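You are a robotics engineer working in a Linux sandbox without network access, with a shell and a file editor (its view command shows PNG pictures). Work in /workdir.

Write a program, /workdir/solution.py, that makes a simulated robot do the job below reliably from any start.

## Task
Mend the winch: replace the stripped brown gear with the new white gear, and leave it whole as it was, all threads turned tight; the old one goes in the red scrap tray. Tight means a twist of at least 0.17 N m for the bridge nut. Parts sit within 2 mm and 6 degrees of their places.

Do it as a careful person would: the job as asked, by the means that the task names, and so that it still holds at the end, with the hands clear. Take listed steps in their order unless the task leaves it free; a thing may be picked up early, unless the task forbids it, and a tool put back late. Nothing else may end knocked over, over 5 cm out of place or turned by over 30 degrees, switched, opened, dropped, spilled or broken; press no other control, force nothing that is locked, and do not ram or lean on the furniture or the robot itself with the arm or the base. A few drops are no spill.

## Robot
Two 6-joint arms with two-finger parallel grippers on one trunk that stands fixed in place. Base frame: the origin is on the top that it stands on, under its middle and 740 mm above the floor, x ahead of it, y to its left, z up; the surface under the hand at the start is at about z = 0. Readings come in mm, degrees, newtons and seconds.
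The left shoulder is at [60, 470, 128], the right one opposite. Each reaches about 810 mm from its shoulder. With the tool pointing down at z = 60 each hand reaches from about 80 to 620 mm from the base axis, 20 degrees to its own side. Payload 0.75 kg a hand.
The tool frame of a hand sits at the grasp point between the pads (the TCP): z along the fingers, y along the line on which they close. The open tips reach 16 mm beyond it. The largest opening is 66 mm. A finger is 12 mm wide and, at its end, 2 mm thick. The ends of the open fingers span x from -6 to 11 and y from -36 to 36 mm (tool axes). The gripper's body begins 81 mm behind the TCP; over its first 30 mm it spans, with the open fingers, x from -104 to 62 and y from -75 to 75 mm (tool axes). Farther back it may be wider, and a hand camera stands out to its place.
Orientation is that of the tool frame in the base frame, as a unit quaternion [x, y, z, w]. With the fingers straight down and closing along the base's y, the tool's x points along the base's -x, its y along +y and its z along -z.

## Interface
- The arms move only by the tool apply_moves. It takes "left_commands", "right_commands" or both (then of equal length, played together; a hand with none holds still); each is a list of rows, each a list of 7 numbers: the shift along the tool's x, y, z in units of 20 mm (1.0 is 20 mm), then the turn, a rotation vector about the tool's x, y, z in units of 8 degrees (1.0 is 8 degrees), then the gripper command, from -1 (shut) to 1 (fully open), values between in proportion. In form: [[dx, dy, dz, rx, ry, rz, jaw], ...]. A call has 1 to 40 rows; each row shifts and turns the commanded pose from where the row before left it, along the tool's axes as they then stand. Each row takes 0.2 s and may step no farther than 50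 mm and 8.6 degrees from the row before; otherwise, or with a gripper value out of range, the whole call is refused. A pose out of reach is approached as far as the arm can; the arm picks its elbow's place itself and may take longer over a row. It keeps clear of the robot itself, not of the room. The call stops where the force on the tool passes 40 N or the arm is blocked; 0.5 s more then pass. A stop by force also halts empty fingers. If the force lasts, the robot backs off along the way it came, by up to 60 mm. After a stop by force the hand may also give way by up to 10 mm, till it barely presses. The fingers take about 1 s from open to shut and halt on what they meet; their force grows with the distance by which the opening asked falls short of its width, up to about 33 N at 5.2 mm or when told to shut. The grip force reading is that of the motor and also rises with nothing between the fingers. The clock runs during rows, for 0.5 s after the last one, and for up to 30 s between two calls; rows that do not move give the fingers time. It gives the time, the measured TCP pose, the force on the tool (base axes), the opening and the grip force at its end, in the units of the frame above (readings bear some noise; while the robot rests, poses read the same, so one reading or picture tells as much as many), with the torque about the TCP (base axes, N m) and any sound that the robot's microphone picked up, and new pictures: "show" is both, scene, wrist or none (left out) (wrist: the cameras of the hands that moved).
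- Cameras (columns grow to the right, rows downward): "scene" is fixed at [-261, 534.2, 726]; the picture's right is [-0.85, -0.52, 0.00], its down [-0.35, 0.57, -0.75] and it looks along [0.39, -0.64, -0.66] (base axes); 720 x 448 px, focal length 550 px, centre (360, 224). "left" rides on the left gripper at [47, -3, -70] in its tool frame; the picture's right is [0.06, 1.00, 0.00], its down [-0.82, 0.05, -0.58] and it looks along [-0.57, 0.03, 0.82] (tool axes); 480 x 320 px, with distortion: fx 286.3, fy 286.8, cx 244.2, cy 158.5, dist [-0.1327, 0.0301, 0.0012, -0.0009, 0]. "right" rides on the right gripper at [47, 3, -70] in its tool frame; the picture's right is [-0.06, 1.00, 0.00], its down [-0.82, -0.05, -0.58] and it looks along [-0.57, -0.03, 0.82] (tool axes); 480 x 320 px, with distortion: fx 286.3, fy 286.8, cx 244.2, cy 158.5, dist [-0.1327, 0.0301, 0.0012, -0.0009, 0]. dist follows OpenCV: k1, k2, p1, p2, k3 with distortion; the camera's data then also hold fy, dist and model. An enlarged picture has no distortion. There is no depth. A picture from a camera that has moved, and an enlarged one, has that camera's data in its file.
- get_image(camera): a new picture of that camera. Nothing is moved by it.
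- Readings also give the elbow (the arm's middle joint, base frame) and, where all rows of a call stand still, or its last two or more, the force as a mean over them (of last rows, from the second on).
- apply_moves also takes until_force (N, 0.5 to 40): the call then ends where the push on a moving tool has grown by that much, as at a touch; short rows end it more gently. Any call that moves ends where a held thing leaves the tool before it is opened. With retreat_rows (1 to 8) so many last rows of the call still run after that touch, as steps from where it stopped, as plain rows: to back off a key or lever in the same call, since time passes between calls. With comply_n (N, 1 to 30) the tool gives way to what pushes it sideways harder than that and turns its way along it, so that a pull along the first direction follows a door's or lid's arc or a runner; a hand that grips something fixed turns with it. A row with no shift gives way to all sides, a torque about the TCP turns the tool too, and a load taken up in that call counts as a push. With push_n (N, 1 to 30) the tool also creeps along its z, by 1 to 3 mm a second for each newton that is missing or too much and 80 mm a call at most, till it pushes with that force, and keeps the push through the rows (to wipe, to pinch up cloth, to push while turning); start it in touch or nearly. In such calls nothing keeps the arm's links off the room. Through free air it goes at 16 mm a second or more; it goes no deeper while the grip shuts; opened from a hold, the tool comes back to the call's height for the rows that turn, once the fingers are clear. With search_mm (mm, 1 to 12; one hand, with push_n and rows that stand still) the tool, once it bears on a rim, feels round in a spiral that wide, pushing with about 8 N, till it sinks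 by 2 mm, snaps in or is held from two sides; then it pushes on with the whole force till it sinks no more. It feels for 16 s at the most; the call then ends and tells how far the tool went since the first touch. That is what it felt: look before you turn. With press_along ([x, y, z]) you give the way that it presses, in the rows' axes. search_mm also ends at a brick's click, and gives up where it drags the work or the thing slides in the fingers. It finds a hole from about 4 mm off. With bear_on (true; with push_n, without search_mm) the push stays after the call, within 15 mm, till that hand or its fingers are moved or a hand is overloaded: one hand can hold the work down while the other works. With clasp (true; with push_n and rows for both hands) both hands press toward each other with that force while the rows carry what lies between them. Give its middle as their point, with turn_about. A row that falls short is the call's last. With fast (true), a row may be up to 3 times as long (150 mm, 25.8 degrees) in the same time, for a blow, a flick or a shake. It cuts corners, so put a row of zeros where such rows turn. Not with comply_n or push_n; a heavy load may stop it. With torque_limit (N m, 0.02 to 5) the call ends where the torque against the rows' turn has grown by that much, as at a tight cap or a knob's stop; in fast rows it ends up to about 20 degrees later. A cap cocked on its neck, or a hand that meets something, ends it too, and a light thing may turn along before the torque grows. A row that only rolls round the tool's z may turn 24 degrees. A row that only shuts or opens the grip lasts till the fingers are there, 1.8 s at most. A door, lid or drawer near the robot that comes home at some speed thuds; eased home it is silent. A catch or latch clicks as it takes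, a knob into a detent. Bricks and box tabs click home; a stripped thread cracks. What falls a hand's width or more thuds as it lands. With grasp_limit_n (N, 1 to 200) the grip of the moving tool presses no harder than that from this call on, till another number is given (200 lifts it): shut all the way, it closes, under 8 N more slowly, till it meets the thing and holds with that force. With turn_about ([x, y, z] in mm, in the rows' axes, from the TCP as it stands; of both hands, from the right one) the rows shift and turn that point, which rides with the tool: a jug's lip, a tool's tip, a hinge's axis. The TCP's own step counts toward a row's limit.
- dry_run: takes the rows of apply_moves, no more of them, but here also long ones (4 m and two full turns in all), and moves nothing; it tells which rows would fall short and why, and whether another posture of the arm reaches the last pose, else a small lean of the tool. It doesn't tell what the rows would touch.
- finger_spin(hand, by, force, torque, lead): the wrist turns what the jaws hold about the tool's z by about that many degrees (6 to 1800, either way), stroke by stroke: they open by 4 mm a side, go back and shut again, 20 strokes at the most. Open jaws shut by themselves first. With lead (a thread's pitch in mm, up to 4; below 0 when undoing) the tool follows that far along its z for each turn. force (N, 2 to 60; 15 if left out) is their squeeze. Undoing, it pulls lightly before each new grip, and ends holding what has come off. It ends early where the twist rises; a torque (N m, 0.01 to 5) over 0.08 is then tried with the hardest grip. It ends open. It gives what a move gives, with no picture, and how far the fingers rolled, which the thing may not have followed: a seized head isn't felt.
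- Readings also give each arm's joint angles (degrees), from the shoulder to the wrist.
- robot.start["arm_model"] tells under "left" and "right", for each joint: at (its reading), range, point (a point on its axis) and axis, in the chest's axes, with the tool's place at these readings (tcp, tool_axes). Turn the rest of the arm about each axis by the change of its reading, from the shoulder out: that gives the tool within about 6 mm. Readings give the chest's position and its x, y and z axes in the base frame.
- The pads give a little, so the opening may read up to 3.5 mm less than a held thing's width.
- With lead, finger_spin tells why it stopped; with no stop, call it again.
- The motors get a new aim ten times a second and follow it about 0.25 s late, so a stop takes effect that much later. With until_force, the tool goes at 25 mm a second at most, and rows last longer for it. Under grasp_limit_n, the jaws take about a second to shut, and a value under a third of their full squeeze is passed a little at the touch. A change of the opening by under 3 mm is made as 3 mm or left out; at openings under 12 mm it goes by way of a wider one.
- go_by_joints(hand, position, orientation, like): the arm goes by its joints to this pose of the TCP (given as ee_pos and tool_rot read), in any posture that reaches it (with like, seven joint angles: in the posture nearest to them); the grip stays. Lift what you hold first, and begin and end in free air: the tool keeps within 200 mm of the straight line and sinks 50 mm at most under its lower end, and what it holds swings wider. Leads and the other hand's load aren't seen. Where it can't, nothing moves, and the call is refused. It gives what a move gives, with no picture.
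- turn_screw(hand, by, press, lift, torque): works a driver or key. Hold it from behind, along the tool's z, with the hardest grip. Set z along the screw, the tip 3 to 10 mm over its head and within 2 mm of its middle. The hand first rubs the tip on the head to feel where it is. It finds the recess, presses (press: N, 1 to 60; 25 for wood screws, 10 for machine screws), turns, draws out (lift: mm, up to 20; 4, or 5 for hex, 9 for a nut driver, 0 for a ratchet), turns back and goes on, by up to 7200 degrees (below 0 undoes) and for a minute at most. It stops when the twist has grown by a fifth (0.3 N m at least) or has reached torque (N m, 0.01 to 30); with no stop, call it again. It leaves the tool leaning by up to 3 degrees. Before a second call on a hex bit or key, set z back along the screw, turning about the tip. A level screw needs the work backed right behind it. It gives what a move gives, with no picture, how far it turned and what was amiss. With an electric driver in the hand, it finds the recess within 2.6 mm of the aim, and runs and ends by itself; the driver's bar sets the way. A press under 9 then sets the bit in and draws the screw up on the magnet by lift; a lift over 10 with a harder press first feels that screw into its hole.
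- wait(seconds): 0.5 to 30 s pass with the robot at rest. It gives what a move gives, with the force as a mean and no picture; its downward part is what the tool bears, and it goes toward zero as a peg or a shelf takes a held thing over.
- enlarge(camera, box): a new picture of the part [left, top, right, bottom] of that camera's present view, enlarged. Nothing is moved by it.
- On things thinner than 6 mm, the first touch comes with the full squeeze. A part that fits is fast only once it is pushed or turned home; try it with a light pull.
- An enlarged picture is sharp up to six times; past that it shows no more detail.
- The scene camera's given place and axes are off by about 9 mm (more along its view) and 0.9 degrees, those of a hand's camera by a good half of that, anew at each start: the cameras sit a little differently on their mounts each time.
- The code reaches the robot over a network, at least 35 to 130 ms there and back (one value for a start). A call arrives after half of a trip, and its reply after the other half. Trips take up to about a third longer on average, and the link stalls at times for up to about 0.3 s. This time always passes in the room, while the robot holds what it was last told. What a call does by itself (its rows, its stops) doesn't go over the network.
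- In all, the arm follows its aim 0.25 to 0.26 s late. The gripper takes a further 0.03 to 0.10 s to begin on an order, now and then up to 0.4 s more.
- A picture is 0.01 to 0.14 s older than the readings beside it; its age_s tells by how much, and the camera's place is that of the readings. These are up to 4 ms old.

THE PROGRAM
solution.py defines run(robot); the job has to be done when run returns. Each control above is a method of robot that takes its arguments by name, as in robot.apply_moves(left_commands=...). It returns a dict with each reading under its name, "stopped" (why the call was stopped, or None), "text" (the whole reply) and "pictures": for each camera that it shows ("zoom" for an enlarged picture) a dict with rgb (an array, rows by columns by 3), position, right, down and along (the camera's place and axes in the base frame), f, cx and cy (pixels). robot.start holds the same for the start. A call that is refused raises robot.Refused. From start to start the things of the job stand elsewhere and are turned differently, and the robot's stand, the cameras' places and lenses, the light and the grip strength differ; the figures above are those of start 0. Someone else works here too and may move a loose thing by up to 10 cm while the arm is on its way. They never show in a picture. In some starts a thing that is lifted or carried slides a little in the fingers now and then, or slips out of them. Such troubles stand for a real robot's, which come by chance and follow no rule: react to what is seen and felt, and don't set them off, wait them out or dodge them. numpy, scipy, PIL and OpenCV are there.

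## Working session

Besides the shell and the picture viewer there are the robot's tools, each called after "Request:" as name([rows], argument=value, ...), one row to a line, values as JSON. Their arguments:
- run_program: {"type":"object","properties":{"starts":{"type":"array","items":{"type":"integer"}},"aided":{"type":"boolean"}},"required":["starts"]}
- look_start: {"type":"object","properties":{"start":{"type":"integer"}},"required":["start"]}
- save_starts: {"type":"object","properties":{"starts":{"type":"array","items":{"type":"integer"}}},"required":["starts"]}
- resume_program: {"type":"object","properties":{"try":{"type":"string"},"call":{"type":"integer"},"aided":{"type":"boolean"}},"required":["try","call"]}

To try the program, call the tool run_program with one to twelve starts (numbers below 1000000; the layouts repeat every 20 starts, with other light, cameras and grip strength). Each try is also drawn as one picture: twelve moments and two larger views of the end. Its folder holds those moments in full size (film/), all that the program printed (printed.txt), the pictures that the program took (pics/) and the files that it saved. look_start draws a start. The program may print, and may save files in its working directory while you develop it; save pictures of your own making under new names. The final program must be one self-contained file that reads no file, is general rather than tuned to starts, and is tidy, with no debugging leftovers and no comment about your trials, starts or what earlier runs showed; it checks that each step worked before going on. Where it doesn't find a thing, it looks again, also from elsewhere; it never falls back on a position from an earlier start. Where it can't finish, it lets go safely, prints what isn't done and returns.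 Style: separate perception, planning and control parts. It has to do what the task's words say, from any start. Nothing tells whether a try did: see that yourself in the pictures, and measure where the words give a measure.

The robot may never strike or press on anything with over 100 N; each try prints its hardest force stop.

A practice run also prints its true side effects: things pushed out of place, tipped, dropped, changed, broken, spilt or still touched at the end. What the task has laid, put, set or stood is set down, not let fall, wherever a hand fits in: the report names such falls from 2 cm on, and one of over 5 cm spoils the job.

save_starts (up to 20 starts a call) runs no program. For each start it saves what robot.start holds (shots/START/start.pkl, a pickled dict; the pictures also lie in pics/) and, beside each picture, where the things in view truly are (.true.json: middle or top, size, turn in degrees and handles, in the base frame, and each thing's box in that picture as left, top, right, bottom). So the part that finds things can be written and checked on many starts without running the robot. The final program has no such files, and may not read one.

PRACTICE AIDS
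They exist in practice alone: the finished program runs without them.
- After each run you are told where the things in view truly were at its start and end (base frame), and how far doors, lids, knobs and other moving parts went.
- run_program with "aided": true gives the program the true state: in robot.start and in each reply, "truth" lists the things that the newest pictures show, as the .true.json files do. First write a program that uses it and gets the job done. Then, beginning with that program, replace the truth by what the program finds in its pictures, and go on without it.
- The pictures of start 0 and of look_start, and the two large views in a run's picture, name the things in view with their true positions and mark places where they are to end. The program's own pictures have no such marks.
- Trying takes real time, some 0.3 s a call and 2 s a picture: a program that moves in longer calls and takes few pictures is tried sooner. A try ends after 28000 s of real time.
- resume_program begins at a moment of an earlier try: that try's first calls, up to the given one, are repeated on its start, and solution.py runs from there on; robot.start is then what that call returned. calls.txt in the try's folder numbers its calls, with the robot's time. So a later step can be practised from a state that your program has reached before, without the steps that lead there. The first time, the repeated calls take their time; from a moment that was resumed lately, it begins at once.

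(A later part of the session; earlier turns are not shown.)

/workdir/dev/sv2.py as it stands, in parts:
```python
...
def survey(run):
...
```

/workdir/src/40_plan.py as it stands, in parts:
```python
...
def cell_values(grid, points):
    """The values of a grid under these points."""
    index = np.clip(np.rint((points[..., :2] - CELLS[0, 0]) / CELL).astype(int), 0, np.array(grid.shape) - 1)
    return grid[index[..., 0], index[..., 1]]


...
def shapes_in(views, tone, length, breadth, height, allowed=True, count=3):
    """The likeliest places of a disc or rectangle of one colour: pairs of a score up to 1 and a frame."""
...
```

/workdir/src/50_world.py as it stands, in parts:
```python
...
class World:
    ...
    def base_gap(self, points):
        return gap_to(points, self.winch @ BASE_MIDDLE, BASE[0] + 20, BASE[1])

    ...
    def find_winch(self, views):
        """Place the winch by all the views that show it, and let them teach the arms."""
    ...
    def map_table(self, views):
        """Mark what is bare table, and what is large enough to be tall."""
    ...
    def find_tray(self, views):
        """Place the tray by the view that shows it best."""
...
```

```bash
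cd /workdir; cat src/70_arm.py src/80_hand.py
```

```text
# ============================================================================
# Control: one arm, from its joints to moves of its tool
# ============================================================================

def damped_solve(jacobian, twist):
    """The change of the joints that gives the tool this twist."""
    weights = np.array([1, 1, 1, 3, 3, 3])
    jacobian = jacobian * weights[:, None]
    return np.linalg.solve(jacobian.T @ jacobian + 0.01 * np.eye(6), jacobian.T @ (twist * weights))


def spaced(start, aims):
    """The poses, with more in between wherever a step would be too long for one row."""
    result = []
    for aim in aims:
        twist = twist_between(start, aim)
        count = int(max(np.linalg.norm(twist[:3]) / 48, np.linalg.norm(twist[3:]) / 8.3)) + 1
        result += [twisted(start, twist * (k + 1) / count) for k in range(count)]
        start = aim
    return result


class Kinematics:
    """Forward and inverse kinematics of an arm, in the poses that its motors read."""

    JOINTS = [0, 1, 3, 4, 5, 6]

    def __init__(self, model, chest):
        self.rest = np.array(model["at"])[self.JOINTS]
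        self.limits = np.array(model["range"])[self.JOINTS]
        self.points = np.array(model["point"])[self.JOINTS] + chest
        self.axes = unit(np.array(model["axis"])[self.JOINTS])
        self.tool = pose(np.array(model["tcp"]) + chest, Rotation.from_matrix(np.array(model["tool_axes"]).T).as_matrix())
        self.shoulder, self.sense = self.points[1], np.sign(self.axes[0, 2])

    def forward(self, joints):
        """The tool's pose, and the twist that one degree of each joint gives it."""
        chain, points, axes = np.eye(4), [], []
        for point, axis, rotation in zip(self.points, self.axes, turn(self.axes * (joints - self.rest)[:, None])):
            points.append(carry(chain, point))
            axes.append(chain[:3, :3] @ axis)
            chain = chain @ pose(point - rotation @ point, rotation)
        tool = chain @ self.tool
        return tool, np.hstack([np.radians(np.cross(axes, tool[:3, 3] - np.array(points))), axes]).T

    def solve(self, target, joints):
        """Joint angles near the given ones that bring the tool nearest to target, and the miss in mm."""
        for _ in range(25):
            tool, jacobian = self.forward(joints)
            miss = twist_between(tool, target)
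            if np.linalg.norm(miss) < 0.05:
                break
            step = damped_solve(jacobian, miss)
            joints = np.clip(joints + step * min(1, 20 / np.abs(step).max()), *self.limits.T)
        return joints, float(np.linalg.norm(miss))


class ReadingError:
    """Learns the twist from the tool's pose as read to its true pose, as a Gaussian process.

    It is the sum of joint offsets, a twist that is fixed in the room, one that is fixed in the tool,
    and local parts that fade over a distance.
    """

    JOINTS = np.array([1.2, 0.7, 0.7, 0.7, 0.7, 0.7])
    ROOM = np.diag([10, 10, 7, 2.5, 2.5, 4])
    TOOL = np.array([0.8, 0.8, 0.5, 0.4, 0.4, 0.1])
    LOCAL = ((200, np.diag([1.5, 1.5, 1.5, 0.4, 0.4, 0.4]) ** 2), (30, np.diag([0.5, 0.5, 0.5, 0.1, 0.1, 0.15]) ** 2))
    FLOOR = np.diag([0.2, 0.2, 0.25, 0.2, 0.2, 0.1]) ** 2

    def __init__(self):
        self.readings, self.bases = np.zeros((0, 4, 4)), np.zeros((0, 6, 18))
        self.twists, self.weights, self.gram = np.zeros(0), np.zeros(0), np.zeros((0, 0))

    def basis(self, reading, jacobian):
        return np.hstack([jacobian * self.JOINTS, self.ROOM, np.kron(np.eye(2), reading[:3, :3]) * self.TOOL])

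    def kernel(self, reading, jacobian):
        """The covariance of the twist at this reading with those that were seen, and with itself."""
        basis = self.basis(reading, jacobian)
        change = np.concatenate([self.readings, [reading]]) - reading
        gaps = np.hypot(np.linalg.norm(change[:, :3, 3], axis=1), 50 * np.linalg.norm(change[:, :3, :3], axis=(1, 2)))
        blocks = basis @ np.concatenate([self.bases, [basis]]).transpose(0, 2, 1)
        for length, size in self.LOCAL:
            blocks = blocks + np.exp(-gaps / length)[:, None, None] * size
        return blocks[:-1].transpose(1, 0, 2).reshape(6, -1), blocks[-1]

    def twist(self, reading, jacobian):
        return self.kernel(reading, jacobian)[0] @ self.weights

    def spread(self, reading, jacobian):
        across, own = self.kernel(reading, jacobian)
        return np.sqrt(np.diag(own - across @ np.linalg.solve(self.gram, across.T)))

    def learn(self, reading, jacobian, tool, covariance):
        across, own = self.kernel(reading, jacobian)
        self.gram = np.block([[self.gram, across.T], [across, own + 2 * covariance + self.FLOOR]])
        self.readings = np.concatenate([self.readings, [reading]])
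        self.bases = np.concatenate([self.bases, [self.basis(reading, jacobian)]])
        self.twists = np.r_[self.twists, twist_between(reading, tool)]
        self.weights = np.linalg.solve(self.gram, self.twists)


class Setback(Exception):
    """A step did not work, and may be tried again."""


class Slipped(Setback):
    """The part has left the fingers."""


class Unseen(Setback):
    """A part is not seen where it should be."""

    def __init__(self, part):
        super().__init__(f"the {part.name} is not seen where it should be")


class Arm:
    """One arm. Targets and the tool's pose are true poses, as far as they are known.

    Friction lets each joint trail its command by BAND, and its load lets it sag. The command leads by both.
    """

    OPEN = 66.0
    BAND = np.array([0.3, 0.45, 0.4, 0.18, 0.2, 0.28])
    RUN_UP = 1.0

    def __init__(self, robot, side):
        self.robot, self.side = robot, side
        self.kinematics = Kinematics(robot.start["arm_model"][side], np.array(robot.start["chest position"]))
        self.error, self.held, self.table_tone = ReadingError(), None, None
        self.take(robot.start)
        self.aim, self.jaw = self.reading, 1.0
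        self.sag, self.lead = np.zeros(6), np.zeros(6)
        self.mount = inverse(camera_pose(robot.start["pictures"][side])) @ self.reading

    def take(self, reply):
        """Keep the readings of a reply."""
        name = self.side + "_"
        self.reply, self.stopped = reply, reply.get("stopped")
        self.reading = pose(reply[name + "ee_pos"], Rotation.from_quat(reply[name + "tool_rot"]).as_matrix())
        self.joints = np.array(reply[name + "joint angles"])[Kinematics.JOINTS]
        self.jacobian = self.kinematics.forward(self.joints)[1]
        self.force, self.moment = np.array(reply[name + "force"]), np.array(reply[name + "moment"])
        self.opening = reply[name + "gripper_width"]

    @property
    def tool(self):
        return twisted(self.reading, self.error.twist(self.reading, self.jacobian))

    @property
    def camera(self):
        return self.tool @ inverse(self.mount)

    def heading(self, position):
        """The direction from the shoulder to a place."""
        offset = position - self.kinematics.shoulder
        return float(np.degrees(np.arctan2(offset[1], offset[0])))

    def roll_at(self, tool):
        """How far the wrist is turned from its middle with the tool at this pose."""
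        return wrapped(look_of(tool) - self.heading(tool[:3, 3]))

    def reading_for(self, target):
        """The reading at which the tool is truly at target, and the arm's Jacobian there."""
        reading, joints = target, self.joints.copy()
        joints[[0, 5]] = self.kinematics.sense * np.array([self.heading(target[:3, 3]), -self.roll_at(target)])
        for _ in range(2):
            joints = self.kinematics.solve(reading, joints)[0]
            jacobian = self.kinematics.forward(joints)[1]
            reading = twisted(target, -self.error.twist(reading, jacobian))
        return reading, jacobian

    def stretch(self, target):
        """The distance from shoulder to wrist with the tool at target."""
        wrist = carry(inverse(self.kinematics.tool), self.kinematics.points[4])
        return float(np.linalg.norm(carry(self.reading_for(target)[0], wrist) - self.kinematics.shoulder))

    def send(self, aims, rest=1, **options):
        """Command these poses, one a row. Tells whether the arm got to the end."""
        rows = []
        for aim in aims:
            change, self.aim = inverse(self.aim) @ aim, aim
            rows.append([*map(float, change[:3, 3] / 20), *map(float, turn_of(change[:3, :3]) / 8), self.jaw])
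        rows += [[0.0] * 6 + [self.jaw]] * rest
        arrived = True
        while rows and arrived:
            batch, rows = rows[:40], rows[40:]
            wanted = {key: value for key, value in options.items() if key != "show" or not rows}
            self.take(self.robot.apply_moves(**{self.side + "_commands": batch}, **wanted))
            arrived = not self.stopped and "out of reach" not in self.reply["text"]
        if not arrived:
            self.aim, self.lead = self.reading, np.zeros(6)
        if self.held and self.opening < self.held.width - 9:
            raise Slipped(f"the {self.held.name} slipped out of the fingers")
        return arrived

    def follow(self, legs, free=True, **options):
        """Go along straight legs, each a reading and the mm a row. Free moves teach the joints' sag."""
        here, joints, aims, run = self.reading, self.joints, [], np.zeros(6)
        for goal, step in legs:
            twist = twist_between(here, goal)
            count = int(max(np.linalg.norm(twist[:3]) / step, np.linalg.norm(twist[3:]) / min(6, step))) + 1
            for _ in range(count):
                here = twisted(here, twist / count)
                jacobian = self.kinematics.forward(joints)[1]
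                change = damped_solve(jacobian, twist / count)
                joints, run = joints + change, np.where(run * change > 0, run, 0) + change
                self.lead = np.clip(0.7 * self.lead + change / 0.08, -1, 1)
                aims.append(twisted(here, jacobian @ (self.BAND * self.lead - self.sag)))
        arrived = self.send(spaced(self.aim, aims), **options)
        if arrived and free:
            miss = damped_solve(self.jacobian, twist_between(here, self.reading))
            self.sag = np.clip(self.sag + np.where(np.abs(run) > 0.6, 0.75, 0.4) * np.clip(miss, -1.5, 1.5), -2, 2)
        return arrived

    def glide(self, *targets, step=35, **options):
        return self.follow([(self.reading_for(target)[0], step) for target in targets], **options)

    def settle(self, target, **options):
        """Come down on target with a run-up in every joint, as small steps would stick and jump."""
        reading, jacobian = self.reading_for(target)
        rise = damped_solve(jacobian, np.r_[8 * EZ, np.zeros(3)])
        run_up = np.where(rise < -0.1, -1, 1) * np.maximum(np.abs(rise), self.RUN_UP)
        return self.follow([(twisted(reading, jacobian @ run_up), 30), (reading, 6)], **options)

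    def relax(self, **options):
        """Let the command lie where the tool is, so that it presses on nothing."""
        self.lead = np.zeros(6)
        return self.follow([(self.reading, 10)], free=False, **options)

    def set_jaws(self, opening, **options):
        self.jaw = float(np.clip(2 * opening / self.OPEN - 1, -1, 1))
        self.send([], rest=2, **options)

    def roll(self, angle, rise=0.0, step=22.0, **options):
        """Turn the wrist alone, counterclockwise as seen from above. Gives how far it went."""
        shares, before = np.linspace(0, 1, int(abs(angle) / step) + 2)[1:], self.joints[5]
        self.send([self.aim @ upright((0, 0, -rise * share), -angle * share) for share in shares], **options)
        return self.kinematics.sense * (before - self.joints[5])

    def picture(self):
        """The present picture of the hand's camera."""
        data = (self.reply.get("pictures") or {}).get(self.side)
        if data is None:
            data = self.robot.get_image(camera=self.side)["pictures"][self.side]
        picture = Picture(data)
        picture.cover([carry(self.mount, lump) for lump in finger_bulk(self.opening)])
        return picture


# ============================================================================
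# Control: what a hand does with a part
# ============================================================================

class Hand:
    """An arm that works by what its camera shows."""

    TIGHT = 0.28

    def __init__(self, arm, world):
        self.arm, self.world = arm, world
        self.wrist_friction = []

    def travel(self, target, **options):
        if not self.arm.glide(*route(self.arm, target), **options):
            raise Setback(f"the {self.arm.side} arm did not get through")

    def look(self, part=None):
        """Correct the beliefs by a new picture. Tells whether it showed the part, or else the winch."""
        view = View(self.arm)
        held = not self.arm.held or self.world.sight_held(view)
        winch = self.world.sight_winch(view)
        if part is None:
            return held and winch
        if part.fitted:
            return winch
        return self.world.sight_loose(view, part) or self.world.find_loose(view, part)

    def line_up(self, target, tolerance, part=None):
        """Bring the tool to target(), which may change with what is seen."""
        arm = self.arm
        point, length = (arm.held.in_hand[:3, 3], arm.held.length) if arm.held else (TIP, 0)
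        for attempt in range(10):
            arm.settle(target(), show="wrist")
            if not self.look(part):
                raise Unseen(part or arm.held)
            offset = carry(target(), point) - carry(arm.tool, point)
            turning = twist_between(arm.tool, target())[3:]
            miss = np.linalg.norm(offset[:2]) + np.radians(abs(turning[2])) * 0.35 * length
            log("   lineup", offset, turning)
            if max(miss, 0.6 * np.linalg.norm(turning[:2])) < tolerance * (1 + 0.15 * attempt):
                return
        raise Setback("the hand does not come to rest on its mark")

    def foot(self):
        """The frame of the part that is held."""
        return self.arm.tool @ self.arm.held.in_hand

    def take_hold(self, part, yaw):
        arm = self.arm
        arm.set_jaws(part.width + 22)

        def hover():
            return shifted(grasp_on(part.frame, part, yaw), (part.height - part.tips + 8) * EZ)

        self.travel(shifted(hover(), 25 * EZ), show="wrist")
        if not self.look(part):
            raise Unseen(part)
        self.line_up(hover, 1.2, part)
        target = shifted(grasp_on(part.frame, part, yaw), 0.7 * EZ)
        arm.glide(target, step=4, until_force=10, free=False)
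        if arm.tool[2, 3] > target[2, 3] + 4:
            raise Setback(f"the fingers meet something at the {part.name}")
        log("   miss", twist_between(arm.tool, target))
        for _ in range(2):
            if abs(arm.tool[2, 3] - target[2, 3]) > 1.5:
                arm.settle(target)
        self.grip(part)

    def grip(self, part):
        self.arm.set_jaws(0)
        if not -4.5 < self.arm.opening - part.width < 1.5:
            raise Setback(f"the fingers did not close on the {part.name}")
        part.in_hand = inverse(self.arm.tool) @ part.frame
        part.in_hand[1, 3] = 0
        part.gripped = part.in_hand

    def lift(self, part):
        """Draw the part that is gripped straight up, off its pins."""
        arm = self.arm
        rise = max(part.clear - part.frame[2, 3], 0) * part.fitted + 12
        arm.held, part.fitted = part, False
        if not arm.glide(shifted(arm.tool, rise * EZ), step=4, free=False, show="wrist"):
            raise Setback(f"the {part.name} does not come up")
        self.look()

    def let_go(self):
        arm, part = self.arm, self.arm.held
        part.frame, arm.held = self.foot(), None
        self.draw_back(part)

    def draw_back(self, part):
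        self.arm.set_jaws(part.width + 20)
        self.arm.glide(shifted(self.arm.tool, (part.height - part.tips + 14) * EZ), step=6, free=False, show="wrist")

    def set_down(self, place):
        arm, part = self.arm, self.arm.held
        yaw = yaw_for(self.world, arm, part, place)
        self.travel(holding(part, shifted(place, 40 * EZ), yaw), show="wrist")
        self.look()
        arm.glide(holding(part, shifted(place, 14 * EZ), yaw), step=5)
        arm.glide(holding(part, shifted(place, -14 * EZ), yaw), step=2, until_force=5, free=False)
        log("   touch", self.foot()[2, 3] - place[2, 3])
        if abs(self.foot()[2, 3] - place[2, 3]) > 8:
            raise Setback(f"the {part.name} does not come to stand where it should")
        self.let_go()
        part.frame = upright(part.frame[:3, 3], yaw_of(part.frame))
        if not self.look(part):
            raise Unseen(part)

    def gap(self):
        """How high the part that is held is over its seat."""
        return self.foot()[2, 3] - self.arm.held.seat[2, 3]

    def offer(self, yaw):
        """Line the part that is held up over its pins, and lower it until it meets something."""
        arm, part, seat = self.arm, self.arm.held, self.world.seat(self.arm.held)
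        over = shifted(seat, (part.clear + 4 - part.seat[2, 3]) * EZ)
        self.travel(holding(part, shifted(over, 12 * EZ), yaw), show="wrist")
        self.look()
        self.line_up(lambda: holding(part, over, yaw), 0.5)
        self.press(holding(part, seat, yaw), 5)

    def press(self, seated, force):
        self.arm.glide(shifted(seated, -6 * EZ), step=2.5, until_force=force, free=False, show="wrist")
        self.look()
        log("   gap", round(self.gap(), 1), (self.foot()[:3, 3] - self.world.seat(self.arm.held)[:3, 3])[:2], round(tilt_of(self.foot()), 1))

    def work_home(self):
        """Turn the part to and fro under a light push until teeth, flats or holes meet."""
        arm, part = self.arm, self.arm.held
        for swing in part.swing * np.array([1, -2, 3, -4, 4, -4]):
            if self.gap() < 1.5 or (self.foot()[2, 3] > part.clear - 3 and part.name != "drum"):
                break
            arm.send([shifted(arm.aim, -4 * EZ)], rest=0)
            arm.roll(swing, -2, step=min(3, part.swing / 2), torque_limit=0.12)
            self.press(shifted(arm.tool, -self.gap() * EZ), 10)
        return self.gap() < 1.5

    def slide_on(self):
        part = self.arm.held
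        self.offer(yaw_for(self.world, self.arm, part, self.world.seat(part)))
        if not self.work_home():
            raise Setback(f"the {part.name} does not go home")
        self.let_go()
        part.frame, part.fitted = self.world.seat(part), True
        self.look()

    def comes_up(self):
        """Pull gently on what is gripped, and tell whether it follows."""
        arm = self.arm
        aim, height = arm.aim, arm.reading[2, 3]
        arm.send([shifted(aim, rise * EZ) for rise in (5, 10, 14)])
        if arm.reading[2, 3] - height > 3:
            return True
        arm.send([aim])
        return False

    def regrip(self, nut, yaw):
        """Open, turn the wrist back to yaw and take the nut anew."""
        arm, target = self.arm, grasp_on(nut.frame, nut, yaw)
        arm.set_jaws(48)
        arm.roll(arm.roll_at(target) - arm.roll_at(arm.tool))
        self.wrist_friction.append(abs(arm.moment[2]))
        for _ in range(4):
            miss = twist_between(arm.tool, target)[:3]
            log("   miss", miss)
            if np.abs(miss).max() < 2.2:
                arm.send([shifted(arm.aim, 0.3 * miss)], rest=0)
                return self.grip(nut)
            arm.settle(target)
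        raise Setback(f"the hand does not get back to the {nut.name}")

    def spin(self, nut, angle, **options):
        """Turn the nut that is gripped, following its thread. Gives how far it went."""
        turned = self.arm.roll(angle, angle / 360 * PITCH, **options)
        nut.frame = shifted(nut.frame, turned / 360 * PITCH * EZ)
        return turned

    def unscrew(self, nut):
        low, high = stroke_for(self.world, self.arm, nut)
        self.take_hold(nut, low)
        while nut.frame[2, 3] < STUD_TOP + 4:
            self.spin(nut, high - low)
            if nut.frame[2, 3] > THREAD_TOP - 1 and self.comes_up():
                return self.lift(nut)
            self.regrip(nut, low)
        raise Setback(f"the {nut.name} does not come off")

    def start_nut(self):
        """Set the nut that is held on its stud and turn it until the thread holds it."""
        arm, nut = self.arm, self.arm.held
        low, high = stroke_for(self.world, arm, nut)
        self.offer(high)
        nut.frame = shifted(self.world.seat(nut), (THREAD_TOP - nut.seat[2, 3]) * EZ)
        arm.send([shifted(arm.aim, -3 * EZ)])
        self.spin(nut, low - high, step=10, torque_limit=0.12)
        if self.comes_up():
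            raise Setback(f"the {nut.name} does not take its thread")
        arm.held, nut.fitted = None, True
        self.run_down(nut)

    def run_down(self, nut):
        arm = self.arm
        low, high = stroke_for(self.world, arm, nut)
        while nut.frame[2, 3] > nut.seat[2, 3] - 3:
            self.regrip(nut, high)
            near = nut.frame[2, 3] < nut.seat[2, 3] + 1.7
            self.spin(nut, low - high, step=8 if near else 22, torque_limit=0.1)
            if arm.stopped:
                if arm.roll_at(arm.tool) < -120:
                    self.regrip(nut, high)
                if self.tighten(nut):
                    log("   tight at", nut.frame[2, 3])
                    nut.frame = self.world.seat(nut)
                    self.draw_back(nut)
                    return self.look()
        raise Setback(f"the {nut.name} does not get tight")

    def tighten(self, nut):
        """Turn on in small steps. Tells whether the twist, less the wrist's friction, got high enough."""
        friction, twists = np.median(self.wrist_friction), [0.0]
        for step in range(20):
            self.spin(nut, -2, rest=3)
            twists.append(self.arm.moment[2] - friction)
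            log("   twist", twists[-1], friction)
            if np.mean(twists[-2:]) > self.TIGHT:
                return True
            if step > 3 and max(twists) < 0.1:
                break
        return False
```

```bash
cd /workdir; cat src/90_job.py dev/hooks.py dev/t_a.py dev/t_b.py dev/lib.py dev/sv2.py dev/build.sh dev/show.py dev/ov.py dev/fits.py; ls runs; nproc
```

```text
# ============================================================================
# The job
# ============================================================================

class Job:
    def __init__(self, robot):
        self.arms = [Arm(robot, side) for side in ("left", "right")]
        self.world = World([arm.kinematics.shoulder for arm in self.arms])
        self.hands = {arm: Hand(arm, self.world) for arm in self.arms}
        self.busy = None

    def use(self, arm):
        """The hand of this arm, with the other one out of its way."""
        if self.busy not in (None, arm):
            self.hands[self.busy].travel(lookout(self.busy, 400))
        self.busy = arm
        return self.hands[arm]

    def survey(self):
        world, views = self.world, []
        calibrated = {arm: world.calibrate(arm) for arm in self.arms}
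        for arm in sorted(self.arms, key=lambda arm: abs(arm.tool[1, 3])):
            arm.glide(fingers_down(lookout(arm, 400)[:3, 3], 0), lookout(arm, 400))
        for arm in self.arms:
            own = []
            for side in (400, 260, 120):
                arm.glide(lookout(arm, side), show="wrist")
                calibrated[arm] = calibrated[arm] or world.calibrate(arm)
                own.append(View(arm))
            arm.glide(lookout(arm, 400))
            arm.table_tone = table_tone([view.picture for view in own])
            views += own
        if not world.find_winch(views) or not world.find_tray(views):
            raise Setback("the winch or the tray is not seen")
        world.map_table(views)
        white = world.parts["white gear"]
        white.frame = world.likely_places(views, white)[0]

    def fetch(self, part, goal):
        """The hand that holds the part and reaches goal; the part changes hands on the table if need be."""
        world = self.world
        if self.busy is None or self.busy.held is not part:
            arms = arms_for(self.arms, part.frame[:3, 3], goal) or arms_for(self.arms, part.frame[:3, 3])
            hand = self.use(arms[0])
            if part.threaded and part.fitted:
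                hand.unscrew(part)
            else:
                hand.take_hold(part, yaw_for(world, hand.arm, part, part.frame))
                hand.lift(part)
        if arms_for([self.busy], goal):
            return self.hands[self.busy]
        self.hands[self.busy].set_down(resting_place(world, self.arms, part, goal))
        return self.fetch(part, goal)

    def take_off(self, part):
        seat = self.world.seat(part)[:3, 3]
        hand = self.fetch(part, seat)
        hand.set_down(resting_place(self.world, [hand.arm], part, seat))

    def scrap(self, part):
        hand = self.fetch(part, self.world.tray[:3, 3])
        hand.set_down(shifted(self.world.tray, 4 * EZ))

    def put_on(self, part):
        hand = self.fetch(part, self.world.seat(part)[:3, 3])
        if part.threaded:
            hand.start_nut()
        else:
            hand.slide_on()


# ---------------------------------------------------------------- development hooks
import pickle, time as _time
np.set_printoptions(precision=1, suppress=True, linewidth=220)
_LOG = open("log.txt", "w"); _N = [0]; _T0 = _time.time()
def log(*a):
    print(*a, file=_LOG, flush=True)
_take = Arm.take
def _logged_take(self, reply):
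    _take(self, reply)
    if hasattr(self, "aim"):
        log(f"  [{reply['time_s']:.0f}] {self.side[0]} tool", self.tool[:3, 3], "tilt", turn_of(self.tool[:3, :3] @ fingers_down([0,0,0], yaw_of(self.tool) + 180)[:3, :3].T)[:2],
            f"yaw {wrapped(yaw_of(self.tool) + 180):.1f} lag", twist_between(self.aim, self.reading), "F", self.force, "M", np.array2string(self.moment, precision=2), "w", self.opening, reply[self.side + "_grip_force"], reply.get("stopped") or "",
            *[l for l in reply["text"].split("\n") if not l.startswith(("time_s", "left_", "right_", "chest", "right joints", "left joints"))])
Arm.take = _logged_take
_fit = Fit.__init__
_FITS = open("fits.pkl", "wb")
def _logged_fit(self, picture, solids, guess, pivot, sigma, others=(), **k):
    _fit(self, picture, solids, guess, pivot, sigma, others, **k)
    import sys
    who = sys._getframe(1).f_code.co_name
    if not hasattr(picture, "n"):
        picture.n = _N[0] = _N[0] + 1
        pickle.dump(dict(kind="pic", n=picture.n, rgb=picture.rgb.astype(np.uint8), focal=picture.focal, centre=picture.centre, dist=picture.distortion, covered=np.packbits(picture.covered)), _FITS)
    pickle.dump(dict(kind="fit", n=picture.n, who=who, guess=guess, pivot=pivot, sigma=self.sigma, frame=self.frame, support=self.support, pixels=self.outline.pixels, weight=getattr(self, "weight", None), others=[f for _, f in others], state=_STATE()), _FITS); _FITS.flush()
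    log(f"    fit#{picture.n} {who} n={self.count} sup={self.support:.2f}", self.twist, "sd", np.array2string(np.sqrt(np.diag(self.covariance)), precision=2))
Fit.__init__ = _logged_fit
_JOB = []
def _STATE():
    if not _JOB: return None
    j = _JOB[0]
    return dict(parts={n: (p.frame, p.fitted, p.in_hand) for n, p in j.world.parts.items()}, winch=j.world.winch,
                arms={a.side: (a.tool, a.mount, a.reading, a.joints, a.opening, a.held and a.held.name) for a in j.arms})
class _Robot:
    """Counts calls and keeps the newest truth."""
    def __init__(s, robot, n=0):
        s.r, s.n, s.start, s.Refused, s.truth = robot, n, robot.start, robot.Refused, {}
        s.note(robot.start)
    def note(s, reply):
        for t in reply.get("truth") or []:
            if "centre" in t:
                name = t["name"]
                if name == "bridge nut": name += str(sum(u["name"] == name for u in reply["truth"][:reply["truth"].index(t)]))
                old = s.truth.get(name)
                if old is None or np.linalg.norm(np.array(old["centre"]) - t["centre"]) > 0.5 or old.get("yaw") != t.get("yaw") or old.get("tilt") != t.get("tilt"):
                    log("      TRUTH", name, t["centre"], t.get("yaw"), t.get("tilt"))
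                s.truth[name] = t
    def __getattr__(s, k):
        f = getattr(s.r, k)
        def g(**a):
            r = f(**a); s.n += 1; s.note(r); return r
        return g
def checkpoint(job, name):
    import copy
    robot = job.arms[0].robot
    log(f"CHECKPOINT {name} call {robot.n} real {_time.time() - _T0:.0f}s")
    def plain(o): return {k: v for k, v in o.__dict__.items() if k not in ("robot", "reply", "kinematics", "error", "held", "solids", "fixed", "parts")}
    pickle.dump(dict(n=robot.n, start={k: robot.start[k] for k in ("arm_model", "chest position")}, world=plain(job.world), parts={n: plain(p) for n, p in job.world.parts.items()},
                     arms=[(plain(a), a.error.__dict__, a.held and a.held.name) for a in job.arms], busy=job.busy and job.busy.side), open(f"cp_{name.replace(' ', '_')}.pkl", "wb"))
def restore(robot, path):
    d = pickle.load(open(path, "rb"))
    robot = _Robot(robot, d["n"]); start = dict(robot.start); start.update(d["start"])
    fake = dict(right=[1, 0, 0], down=[0, 1, 0], along=[0, 0, 1], position=[0, 0, 0])
    start["pictures"] = dict(left=fake, right=fake); robot.start = start
    job = Job(robot); job.world.__dict__.update(d["world"])
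    for n, p in d["parts"].items(): job.world.parts[n].__dict__.update(p)
    for a, (plain, error, held) in zip(job.arms, d["arms"]):
        a.__dict__.update(plain); a.error.__dict__.update(error); a.held = held and job.world.parts[held]; a.reply = dict(a.reply, pictures={})
        if a.side == d["busy"]: job.busy = a
    _JOB.append(job)
    return job
def _trace(cls, *names):
    for name in names:
        def wrap(f, name=name):
            def g(self, *a, **k):
                log("==", name, *[getattr(x, "name", "") for x in a])
                return f(self, *a, **k)
            return g
        if hasattr(cls, name): setattr(cls, name, wrap(getattr(cls, name)))
_trace(Hand, "take_hold", "lift", "set_down", "unscrew", "offer", "slide_on", "start_nut", "run_down", "tighten")
_trace(Job, "take_off", "scrap", "put_on", "locate")
_find_winch = World.find_winch
def _saved_find_winch(self, views):
    pickle.dump([dict(side=v.arm.side, rgb=v.picture.rgb.astype(np.uint8), focal=v.picture.focal, centre=v.picture.centre, dist=v.picture.distortion, covered=np.packbits(v.picture.covered), reading=v.reading, jacobian=v.jacobian, mount=v.arm.mount) for v in views], open("views.pkl", "wb"))
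    return _find_winch(self, views)
World.find_winch = _saved_find_winch
def run(robot):
    robot=_Robot(robot);job=Job(robot);_JOB.append(job);P=job.world.parts
    job.survey();checkpoint(job,'survey')
    steps=[(job.take_off,n) for n in ('drum','far nut','near nut','bridge','red gear','green gear')]+[(job.scrap,'brown gear')]+[(job.put_on,n) for n in ('white gear','green gear','red gear','bridge','near nut','far nut','drum')]
    for f,n in steps:
        for k in range(4):
            try:
                f(P[n]);break
            except Setback as e:
                print(n,'SETBACK',e);log('SETBACK',e);a=job.busy
                checkpoint(job,f'setback{robot.n}')
                if a.held is None or isinstance(e,Slipped) or k==3:
                    a.held=None;robot.get_image(camera=a.side);robot.wait(seconds=2);robot.get_image(camera='scene');return
        checkpoint(job,f.__name__+' '+n)
    job.hands[job.busy].travel(lookout(job.busy,400));print('done')
def run(robot):
    job=restore(robot,'/workdir/runs/018_start21/cp_nut_touch.pkl');w=job.world;P=w.parts
    nut=P['far nut'];hand=job.hands[job.busy];arm=hand.arm
    low,high=stroke_for(w,arm,nut)
    arm.send([shifted(arm.aim,-3*EZ)])
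    for k in range(14):
        t=arm.roll(low-high,(low-high)/360,step=8,torque_limit=0.1,show='wrist');log('turned',t)
        if arm.stopped: break
        nut.frame=shifted(w.seat(nut),max(0,6-.67*(k+1))*EZ)
        checkpoint(job,f'stroke{k}')
        hand.regrip(nut,high)
    checkpoint(job,'nut seated')
    for k in range(24):
        t=arm.roll(-2,rest=2,show='wrist' if k%3==2 else 'none');log('turned',t)
import glob,pickle,sys,os
src=''.join(open(f).read() for f in sorted(glob.glob('/workdir/src/[0-8]*.py')))
exec(compile(src,'/workdir/src/all','exec'),globals())
from mont import mont
np.set_printoptions(precision=2,suppress=True,linewidth=200)
def draw(pic,outs,z=1,cols=((255,0,255),(0,255,255),(0,255,0),(255,128,0))):
    im=cv2.resize(pic.rgb.astype(np.uint8),None,fx=z,fy=z,interpolation=cv2.INTER_CUBIC)
    cov=cv2.resize(pic.covered,None,fx=z,fy=z,interpolation=cv2.INTER_NEAREST)
    cs,_=cv2.findContours(cov,cv2.RETR_LIST,cv2.CHAIN_APPROX_NONE);cv2.drawContours(im,cs,-1,(90,90,200),1)
    for k,o in enumerate(outs):
        for p in (o.pixels if hasattr(o,'pixels') else o):
            q=(p+.5)*z-.5
            cv2.circle(im,(int(round(q[0]*8)),int(round(q[1]*8))),6,cols[k%len(cols)],-1,cv2.LINE_AA,3)
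    return im
def log(*a):pass
import sys,time;sys.path.insert(0,'/workdir/dev')
from lib import *
from fits import picture
def survey(run):
    n=int(run.split('start')[1])%20;st=pickle.load(open(f'/workdir/shots/{n}/start.pkl','rb'))
    class Rb:start=st
    A={k:Arm(Rb,k) for k in('left','right')};V=[]
    for d in pickle.load(open(run+'/views.pkl','rb')):
        a=A[d['side']];a.mount=d['mount'];v=View.__new__(View);v.arm,v.picture,v.reading,v.jacobian,v.held,v.classes=a,picture(Picture,d),d['reading'],d['jacobian'],[],None;V.append(v)
    for a in A.values():a.table_tone=table_tone([v.picture for v in V if v.arm is a])
    T={}
    for l in open(run+'/log.txt'):
        if 'TRUTH' in l:
            k=l.split('TRUTH ')[1].split(' [')[0]
            T.setdefault(k,np.array(eval('['+l.split('[')[1].split(']')[0]+']')))
    return World([a.kinematics.shoulder for a in A.values()]),A,V,T
if __name__=='__main__':
    w,A,V,T=survey(sys.argv[1]);print(w.find_winch(V),w.find_tray(V),[a.table_tone for a in A.values()]);w.map_table(V);p=w.parts['white gear']
    print([(round(s,2),f[:2,3]) for s,f in shapes_in(V,'white',0,58,8,count=8)],T['white gear'])
    I=[]
    for v in V:
        c=v.classes;im=v.picture.rgb.astype(np.uint8).copy();I.append(im.copy())
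    for v in V:
        c=v.classes;im=np.zeros((320,480,3),np.uint8);im[c['table']]=(150,130,60);im[c['white']]=255;I.append(im)
    mont(I,'/workdir/pics/m.png',6,w=1800)
#!/bin/bash
# usage: build.sh [tail.py ...]
cd /workdir; cat src/[0-9]*.py "$@" > solution.py; python3 -m py_compile solution.py && wc -l solution.py
import sys,glob;sys.path.insert(0,'/workdir/dev')
from mont import *
run=glob.glob(f'/workdir/runs/{sys.argv[1]}*')[0]
I=[]
for n in sys.argv[2:]:
    f=sorted(glob.glob(f'{run}/pics/{int(n):03d}_*.png'))[-1]
    im=cv2.imread(f)
    if im.shape[1]!=480: im=cv2.resize(im,(480,int(im.shape[0]*480/im.shape[1])),interpolation=cv2.INTER_AREA)
    cv2.putText(im,n,(4,16),0,.55,(255,0,255),2);I.append(im)
mont(I,'/workdir/pics/m.png',3,rgb=False)
import sys;sys.path.insert(0,'/workdir/dev')
from lib import *
from fits import *
run,P,F=load(sys.argv[1]);I=[];box=[int(v) for v in sys.argv[2].split(',')];z=int(sys.argv[3])
for n in map(int,sys.argv[4:]):
    p=picture(Picture,P[n]);fs=[f for f in F if f['n']==n]
    im=draw(p,[f['pixels'] for f in fs],z);im=im[box[1]*z:box[3]*z,box[0]*z:box[2]*z].copy();cv2.putText(im,str(n),(4,16),0,.55,(255,0,255),2);I.append(im)
mont(I,'/workdir/pics/m.png',max(1,1500//I[0].shape[1]))
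import pickle,glob,json,cv2,numpy as np
def load(run):
    run=glob.glob(f'/workdir/runs/{run}*')[0];P={};F=[]
    with open(run+'/fits.pkl','rb') as f:
        while 1:
            try:d=pickle.load(f)
            except EOFError:break
            if d['kind']=='pic':P[d['n']]=d
            else:F.append(d)
    return run,P,F
def picture(Picture,d):
    p=Picture(dict(rgb=d['rgb'],f=d['focal'][0],fy=d['focal'][1],cx=d['centre'][0]+.5,cy=d['centre'][1]+.5,dist=d['dist']))
    p.covered=np.unpackbits(d['covered'])[:p.covered.size].reshape(p.covered.shape).copy();return p
def filepic(Picture,run,n):
    f=sorted(glob.glob(f'{run}/pics/{n:03d}_*.png'))[-1];d=json.load(open(f[:-4]+'.json'));d['rgb']=cv2.imread(f)[:,:,::-1];return d
002_start1
003_start11
003_start19
004_start11
004_start19
005_start11
006_start11
006_start16
006_start19
006_start4
006_start7
007_start1
007_start11
007_start16
008_start3
008_start5
009_start19
010_start19
011_start19
012_start39
012_start59
013_start19
013_start59
014_start19
015_start0
015_start1
015_start10
015_start4
015_start5
015_start6
015_start8
015_start9
016_start19
016_start20
016_start21
016_start25
017_start19
017_start20
017_start21
017_start25
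018_start21
019_start21
020_start21
021_start19
021_start20
021_start22
021_start23
021_start24
021_start25
021_start27
021_start28
022_start24
022_start25
022_start27
2
```

View /workdir/pics/m.png

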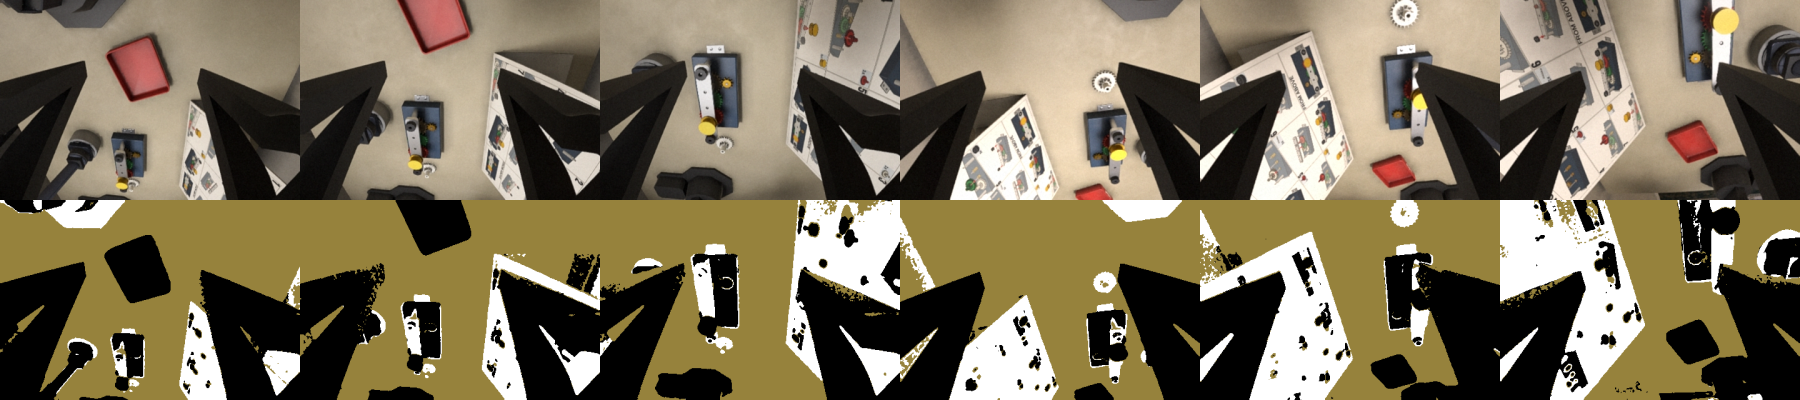

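```bash
cd /workdir; cat > dev/sv3.py <<'E'
import sys;sys.path.insert(0,'/workdir/dev')
from sv2 import *
import sv2
for run in sorted(glob.glob('/workdir/runs/0[12][17]_*')):
    if not os.path.exists(run+'/views.pkl'):continue
    w,A,V,T=survey(run);ok=w.find_winch(V),w.find_tray(V);w.map_table(V);p=w.parts['white gear']
    t=T['white gear'];print(run[-11:],ok,t,'tall',cell_values(w.tall_gap,t),'base',round(float(w.base_gap(t)),1),cell_values(w.in_reach,t),cell_values(w.off_robot,t))
    print('  all',[(round(s,2),f[:2,3]-t[:2]) for s,f in shapes_in(V,'white',0,58,8,count=4)])
    for v in V:
        print('  ',v.arm.side[0],[(round(s,2),(f[:2,3]-t[:2]).round()) for s,f in shapes_in([v],'white',0,58,8,count=3)])
E
python3 dev/sv3.py
```

```text
017_start19 (True, True) [ 371. -199.   20.] tall 241.53024 base 115.7 True True
  all [(0.74, array([3., 2.])), (0.51, array([243., 581.])), (0.32, array([120., 110.])), (0.29, array([246., -28.]))]
   l [(0.79, array([ 0., -4.])), (0.55, array([-276.,  596.])), (0.51, array([-336.,  596.]))]
   l [(0.79, array([3., 5.])), (0.53, array([-123.,  134.])), (0.49, array([120., 302.]))]
   l [(0.73, array([6., 2.])), (0.49, array([-120.,  164.])), (0.44, array([-141.,  272.]))]
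   r [(0.81, array([6., 2.])), (0.53, array([-345., -193.])), (0.51, array([-129.,  386.]))]
   r [(0.8, array([0., 5.])), (0.56, array([117.,  38.])), (0.53, array([-126.,  176.]))]
   r [(0.71, array([-132.,  146.])), (0.47, array([-129.,  260.])), (0.47, array([114., 413.]))]
017_start20 (True, True) [ 148. -236.   20.] tall 171.40466 base 68.2 True True
  all [(0.57, array([4., 0.])), (0.41, array([ 460., -189.])), (0.39, array([451., -39.])), (0.37, array([-35., 120.]))]
   l [(0.7, array([7., 6.])), (0.52, array([-29.,  84.])), (0.49, array([-116.,  627.]))]
   l [(0.76, array([ 4., -9.])), (0.54, array([-35.,  96.])), (0.47, array([-35., 165.]))]
   l [(0.66, array([  1., -12.])), (0.58, array([-35., 123.])), (0.5, array([-35., 225.]))]
   r [(0.83, array([1., 9.])), (0.53, array([223.,  63.])), (0.53, array([-38., 384.]))]
   r [(0.85, array([  4., -12.])), (0.63, array([457.,  87.])), (0.55, array([217.,  30.]))]
   r [(0.72, array([-32., 207.])), (0.53, array([-29., 105.])), (0.37, array([202., 411.]))]
017_start21 (True, True) [ 150. -312.   20.] tall 83.28838 base 103.5 True True
  all [(0.55, array([5., 4.])), (0.31, array([ 41., 331.])), (0.31, array([458., 466.])), (0.3, array([ 41., 163.]))]
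   l [(0.55, array([-118.,  700.])), (0.54, array([-58., 700.])), (0.41, array([212., 235.]))]
   l [(0.43, array([ 26., 124.])), (0.41, array([-1., -2.])), (0.36, array([230., 253.]))]
   l [(0.74, array([11.,  1.])), (0.47, array([ 26., 145.])), (0.46, array([203., 295.]))]
   r [(0.97, array([5., 7.])), (0.53, array([272., -56.])), (0.52, array([-55., -74.]))]
   r [(0.6, array([ 41., 163.])), (0.48, array([ 35., 283.])), (0.41, array([206., 316.]))]
   r [(0.53, array([ 38., 325.])), (0.43, array([ 47., 229.])), (0.36, array([212., 307.]))]
017_start25 (True, True) [ 441. -161.   20.] tall 115.041885 base 42.9 True True
  all [(0.67, array([-1.,  0.])), (0.61, array([-292.,  708.])), (0.53, array([179., 384.])), (0.53, array([-571.,  306.]))]
   l [(0.82, array([  5., -15.])), (0.64, array([-550.,  471.])), (0.56, array([-403.,  552.]))]
   l [(0.79, array([-4.,  0.])), (0.51, array([-79.,  33.])), (0.42, array([-79.,  96.]))]
   l [(0.72, array([-4.,  3.])), (0.54, array([-79.,  69.])), (0.5, array([101., -69.]))]
   r [(0.65, array([-553., -123.])), (0.64, array([5., 3.])), (0.58, array([-403., -231.]))]
   r [(0.85, array([2., 0.])), (0.76, array([-514.,  372.])), (0.62, array([-82.,  69.]))]
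   r [(0.61, array([-292.,  708.])), (0.49, array([-82., 141.])), (0.48, array([-505.,  489.]))]
021_start19 (True, True) [ 371. -199.   20.] tall 113.85118 base 115.6 True True
  all [(0.75, array([3., 2.])), (0.49, array([243., 581.])), (0.32, array([120., 110.])), (0.29, array([249., -25.]))]
   l [(0.82, array([ 0., -7.])), (0.56, array([-276.,  596.])), (0.51, array([-336.,  596.]))]
   l [(0.81, array([3., 5.])), (0.51, array([-123.,  134.])), (0.49, array([117., 302.]))]
   l [(0.73, array([ 6., -1.])), (0.49, array([-120.,  164.])), (0.45, array([-141.,  272.]))]
   r [(0.82, array([6., 5.])), (0.55, array([-342., -190.])), (0.52, array([-129.,  383.]))]
   r [(0.81, array([0., 2.])), (0.57, array([117.,  38.])), (0.53, array([-126.,  176.]))]
   r [(0.71, array([-135.,  146.])), (0.49, array([114., 413.])), (0.47, array([-129.,  260.]))]
021_start20 (True, True) [ 148. -236.   20.] tall 184.67908 base 63.8 True True
  all [(0.44, array([481., 414.])), (0.44, array([412., 771.])), (0.44, array([ 403., -210.])), (0.41, array([478., 276.]))]
   l [(0.63, array([25.,  3.])), (0.51, array([-110.,  621.])), (0.49, array([-14.,  78.]))]
   l [(0.76, array([ 16., -21.])), (0.55, array([-26.,  87.])), (0.49, array([208., 390.]))]
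   l [(0.65, array([ 10., -24.])), (0.6, array([-29., 114.])), (0.53, array([-170.,  228.]))]
   r [(0.86, array([-38.,  12.])), (0.55, array([-116.,  357.])), (0.54, array([-143., -165.]))]
   r [(0.88, array([-23.,  -9.])), (0.52, array([184.,  45.])), (0.51, array([-89., 267.]))]
   r [(0.71, array([-68., 204.])), (0.51, array([-53.,  99.])), (0.44, array([412., 771.]))]
021_start22 (True, True) [ 277. -171.   20.] tall 168.49768 base 64.4 True True
  all [(0.64, array([ 4., -2.])), (0.45, array([-362.,  766.])), (0.3, array([-101.,  124.])), (0.28, array([145.,  34.]))]
   l [(0.74, array([ 1., -8.])), (0.49, array([-104.,   64.])), (0.48, array([-182.,  562.]))]
   l [(0.69, array([4., 4.])), (0.52, array([-101.,  106.])), (0.45, array([-101.,  178.]))]
   l [(0.72, array([ 7., -2.])), (0.53, array([-98., 133.])), (0.48, array([-101.,  241.]))]
   r [(0.71, array([ 4., 10.])), (0.58, array([151., -41.])), (0.52, array([-182., -215.]))]
   r [(0.75, array([ 1., -5.])), (0.52, array([-101.,  271.])), (0.51, array([154., -59.]))]
   r [(0.65, array([-104.,  100.])), (0.56, array([-98., 217.])), (0.43, array([253., 430.]))]
021_start23 (True, True) [ 265. -263.   20.] tall 191.76746 base 101.2 True True
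  all [(0.53, array([1., 0.])), (0.39, array([ 280., -237.])), (0.3, array([133.,  51.])), (0.27, array([ 325., -129.]))]
   l [(0.54, array([-236.,  663.])), (0.53, array([-167.,  660.])), (0.41, array([-26., 114.]))]
   l [(0.5, array([-23., 126.])), (0.46, array([ 1., -9.])), (0.42, array([-23., 195.]))]
   l [(0.72, array([-2., -6.])), (0.52, array([-23., 153.])), (0.48, array([-41., 267.]))]
   r [(0.69, array([1., 3.])), (0.56, array([148.,  -9.])), (0.51, array([-23., 390.]))]
   r [(0.77, array([-2., -6.])), (0.47, array([-38., 171.])), (0.45, array([-257.,  303.]))]
   r [(0.71, array([-41., 144.])), (0.5, array([106., 363.])), (0.38, array([-20., 246.]))]
021_start24 (True, True) [ 348. -349.   20.] tall 205.53955 base 139.5 True True
  all [(0.57, array([ 8., -1.])), (0.47, array([ 269., -121.])), (0.46, array([257., 224.])), (0.39, array([272., -43.]))]
   l [(0.58, array([-475.,  641.])), (0.54, array([-313.,  746.])), (0.49, array([-43., 158.]))]
   l [(0.62, array([ 8., -1.])), (0.54, array([-40., 164.])), (0.47, array([ 269., -121.]))]
   l [(0.67, array([5., 2.])), (0.57, array([-193.,  476.])), (0.55, array([-40., 191.]))]
   r [(0.63, array([ 2., -4.])), (0.55, array([-313.,  -49.])), (0.53, array([-250.,  -49.]))]
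   r [(0.5, array([-73., 185.])), (0.49, array([254., 227.])), (0.48, array([-43., 323.]))]
   r [(0.4, array([-46., 347.])), (0.38, array([179., 371.])), (0.37, array([-43., 275.]))]
021_start25 (True, True) [ 441. -161.   20.] tall 203.86044 base 42.9 True True
  all [(0.67, array([-1.,  0.])), (0.55, array([-295.,  711.])), (0.53, array([179., 384.])), (0.43, array([-571.,  303.]))]
   l [(0.82, array([  5., -15.])), (0.65, array([-553.,  471.])), (0.54, array([-403.,  552.]))]
   l [(0.76, array([-4.,  3.])), (0.51, array([-79.,  33.])), (0.42, array([-79.,  99.]))]
   l [(0.73, array([-4.,  3.])), (0.52, array([-79.,  66.])), (0.51, array([101., -69.]))]
   r [(0.63, array([-550., -123.])), (0.58, array([-403., -231.])), (0.58, array([5., 3.]))]
   r [(0.87, array([-1.,  0.])), (0.77, array([-514.,  369.])), (0.6, array([-82.,  69.]))]
   r [(0.55, array([-295.,  711.])), (0.53, array([-505.,  489.])), (0.49, array([-82., 141.]))]
021_start27 (True, True) [ 395. -193.   20.] tall 281.00934 base 54.5 True True
  all [(0.66, array([6., 2.])), (0.37, array([222., 551.])), (0.32, array([117., 251.])), (0.3, array([ 234., -112.]))]
   l [(0.61, array([9., 2.])), (0.6, array([-366.,  590.])), (0.56, array([-522.,  503.]))]
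   l [(0.69, array([ 6., -1.])), (0.53, array([-90.,  62.])), (0.46, array([159., 398.]))]
   l [(0.64, array([ 6., -4.])), (0.5, array([-90.,  92.])), (0.49, array([-126.,  206.]))]
   r [(0.54, array([-516., -109.])), (0.53, array([-303., -205.])), (0.5, array([-516.,  293.]))]
   r [(0.72, array([6., 2.])), (0.53, array([-120.,   83.])), (0.51, array([105.,  62.]))]
   r [(0.59, array([108.,  56.])), (0.45, array([-120.,   80.])), (0.45, array([-93., 242.]))]
021_start28 (True, True) [ 351. -141.   20.] tall 184.58606 base 53.6 True True
  all [(0.6, array([-1., -2.])), (0.47, array([ 269., -290.])), (0.45, array([ 266., -407.])), (0.36, array([ 194., -404.]))]
   l [(0.76, array([-4., 13.])), (0.6, array([  89., -167.])), (0.52, array([-325.,  541.]))]
   l [(0.73, array([-1., -5.])), (0.51, array([-343.,  103.])), (0.5, array([-109.,  -56.]))]
   l [(0.82, array([ -1., -11.])), (0.52, array([-109.,  -29.])), (0.45, array([ 266., -407.]))]
   r [(0.71, array([5., 7.])), (0.52, array([-319., -254.])), (0.52, array([  98., -236.]))]
   r [(0.74, array([-4., -2.])), (0.59, array([-127.,  -17.])), (0.48, array([-112.,  154.]))]
   r [(0.7, array([-4., -8.])), (0.47, array([-112.,  148.])), (0.42, array([248., 163.]))]
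```

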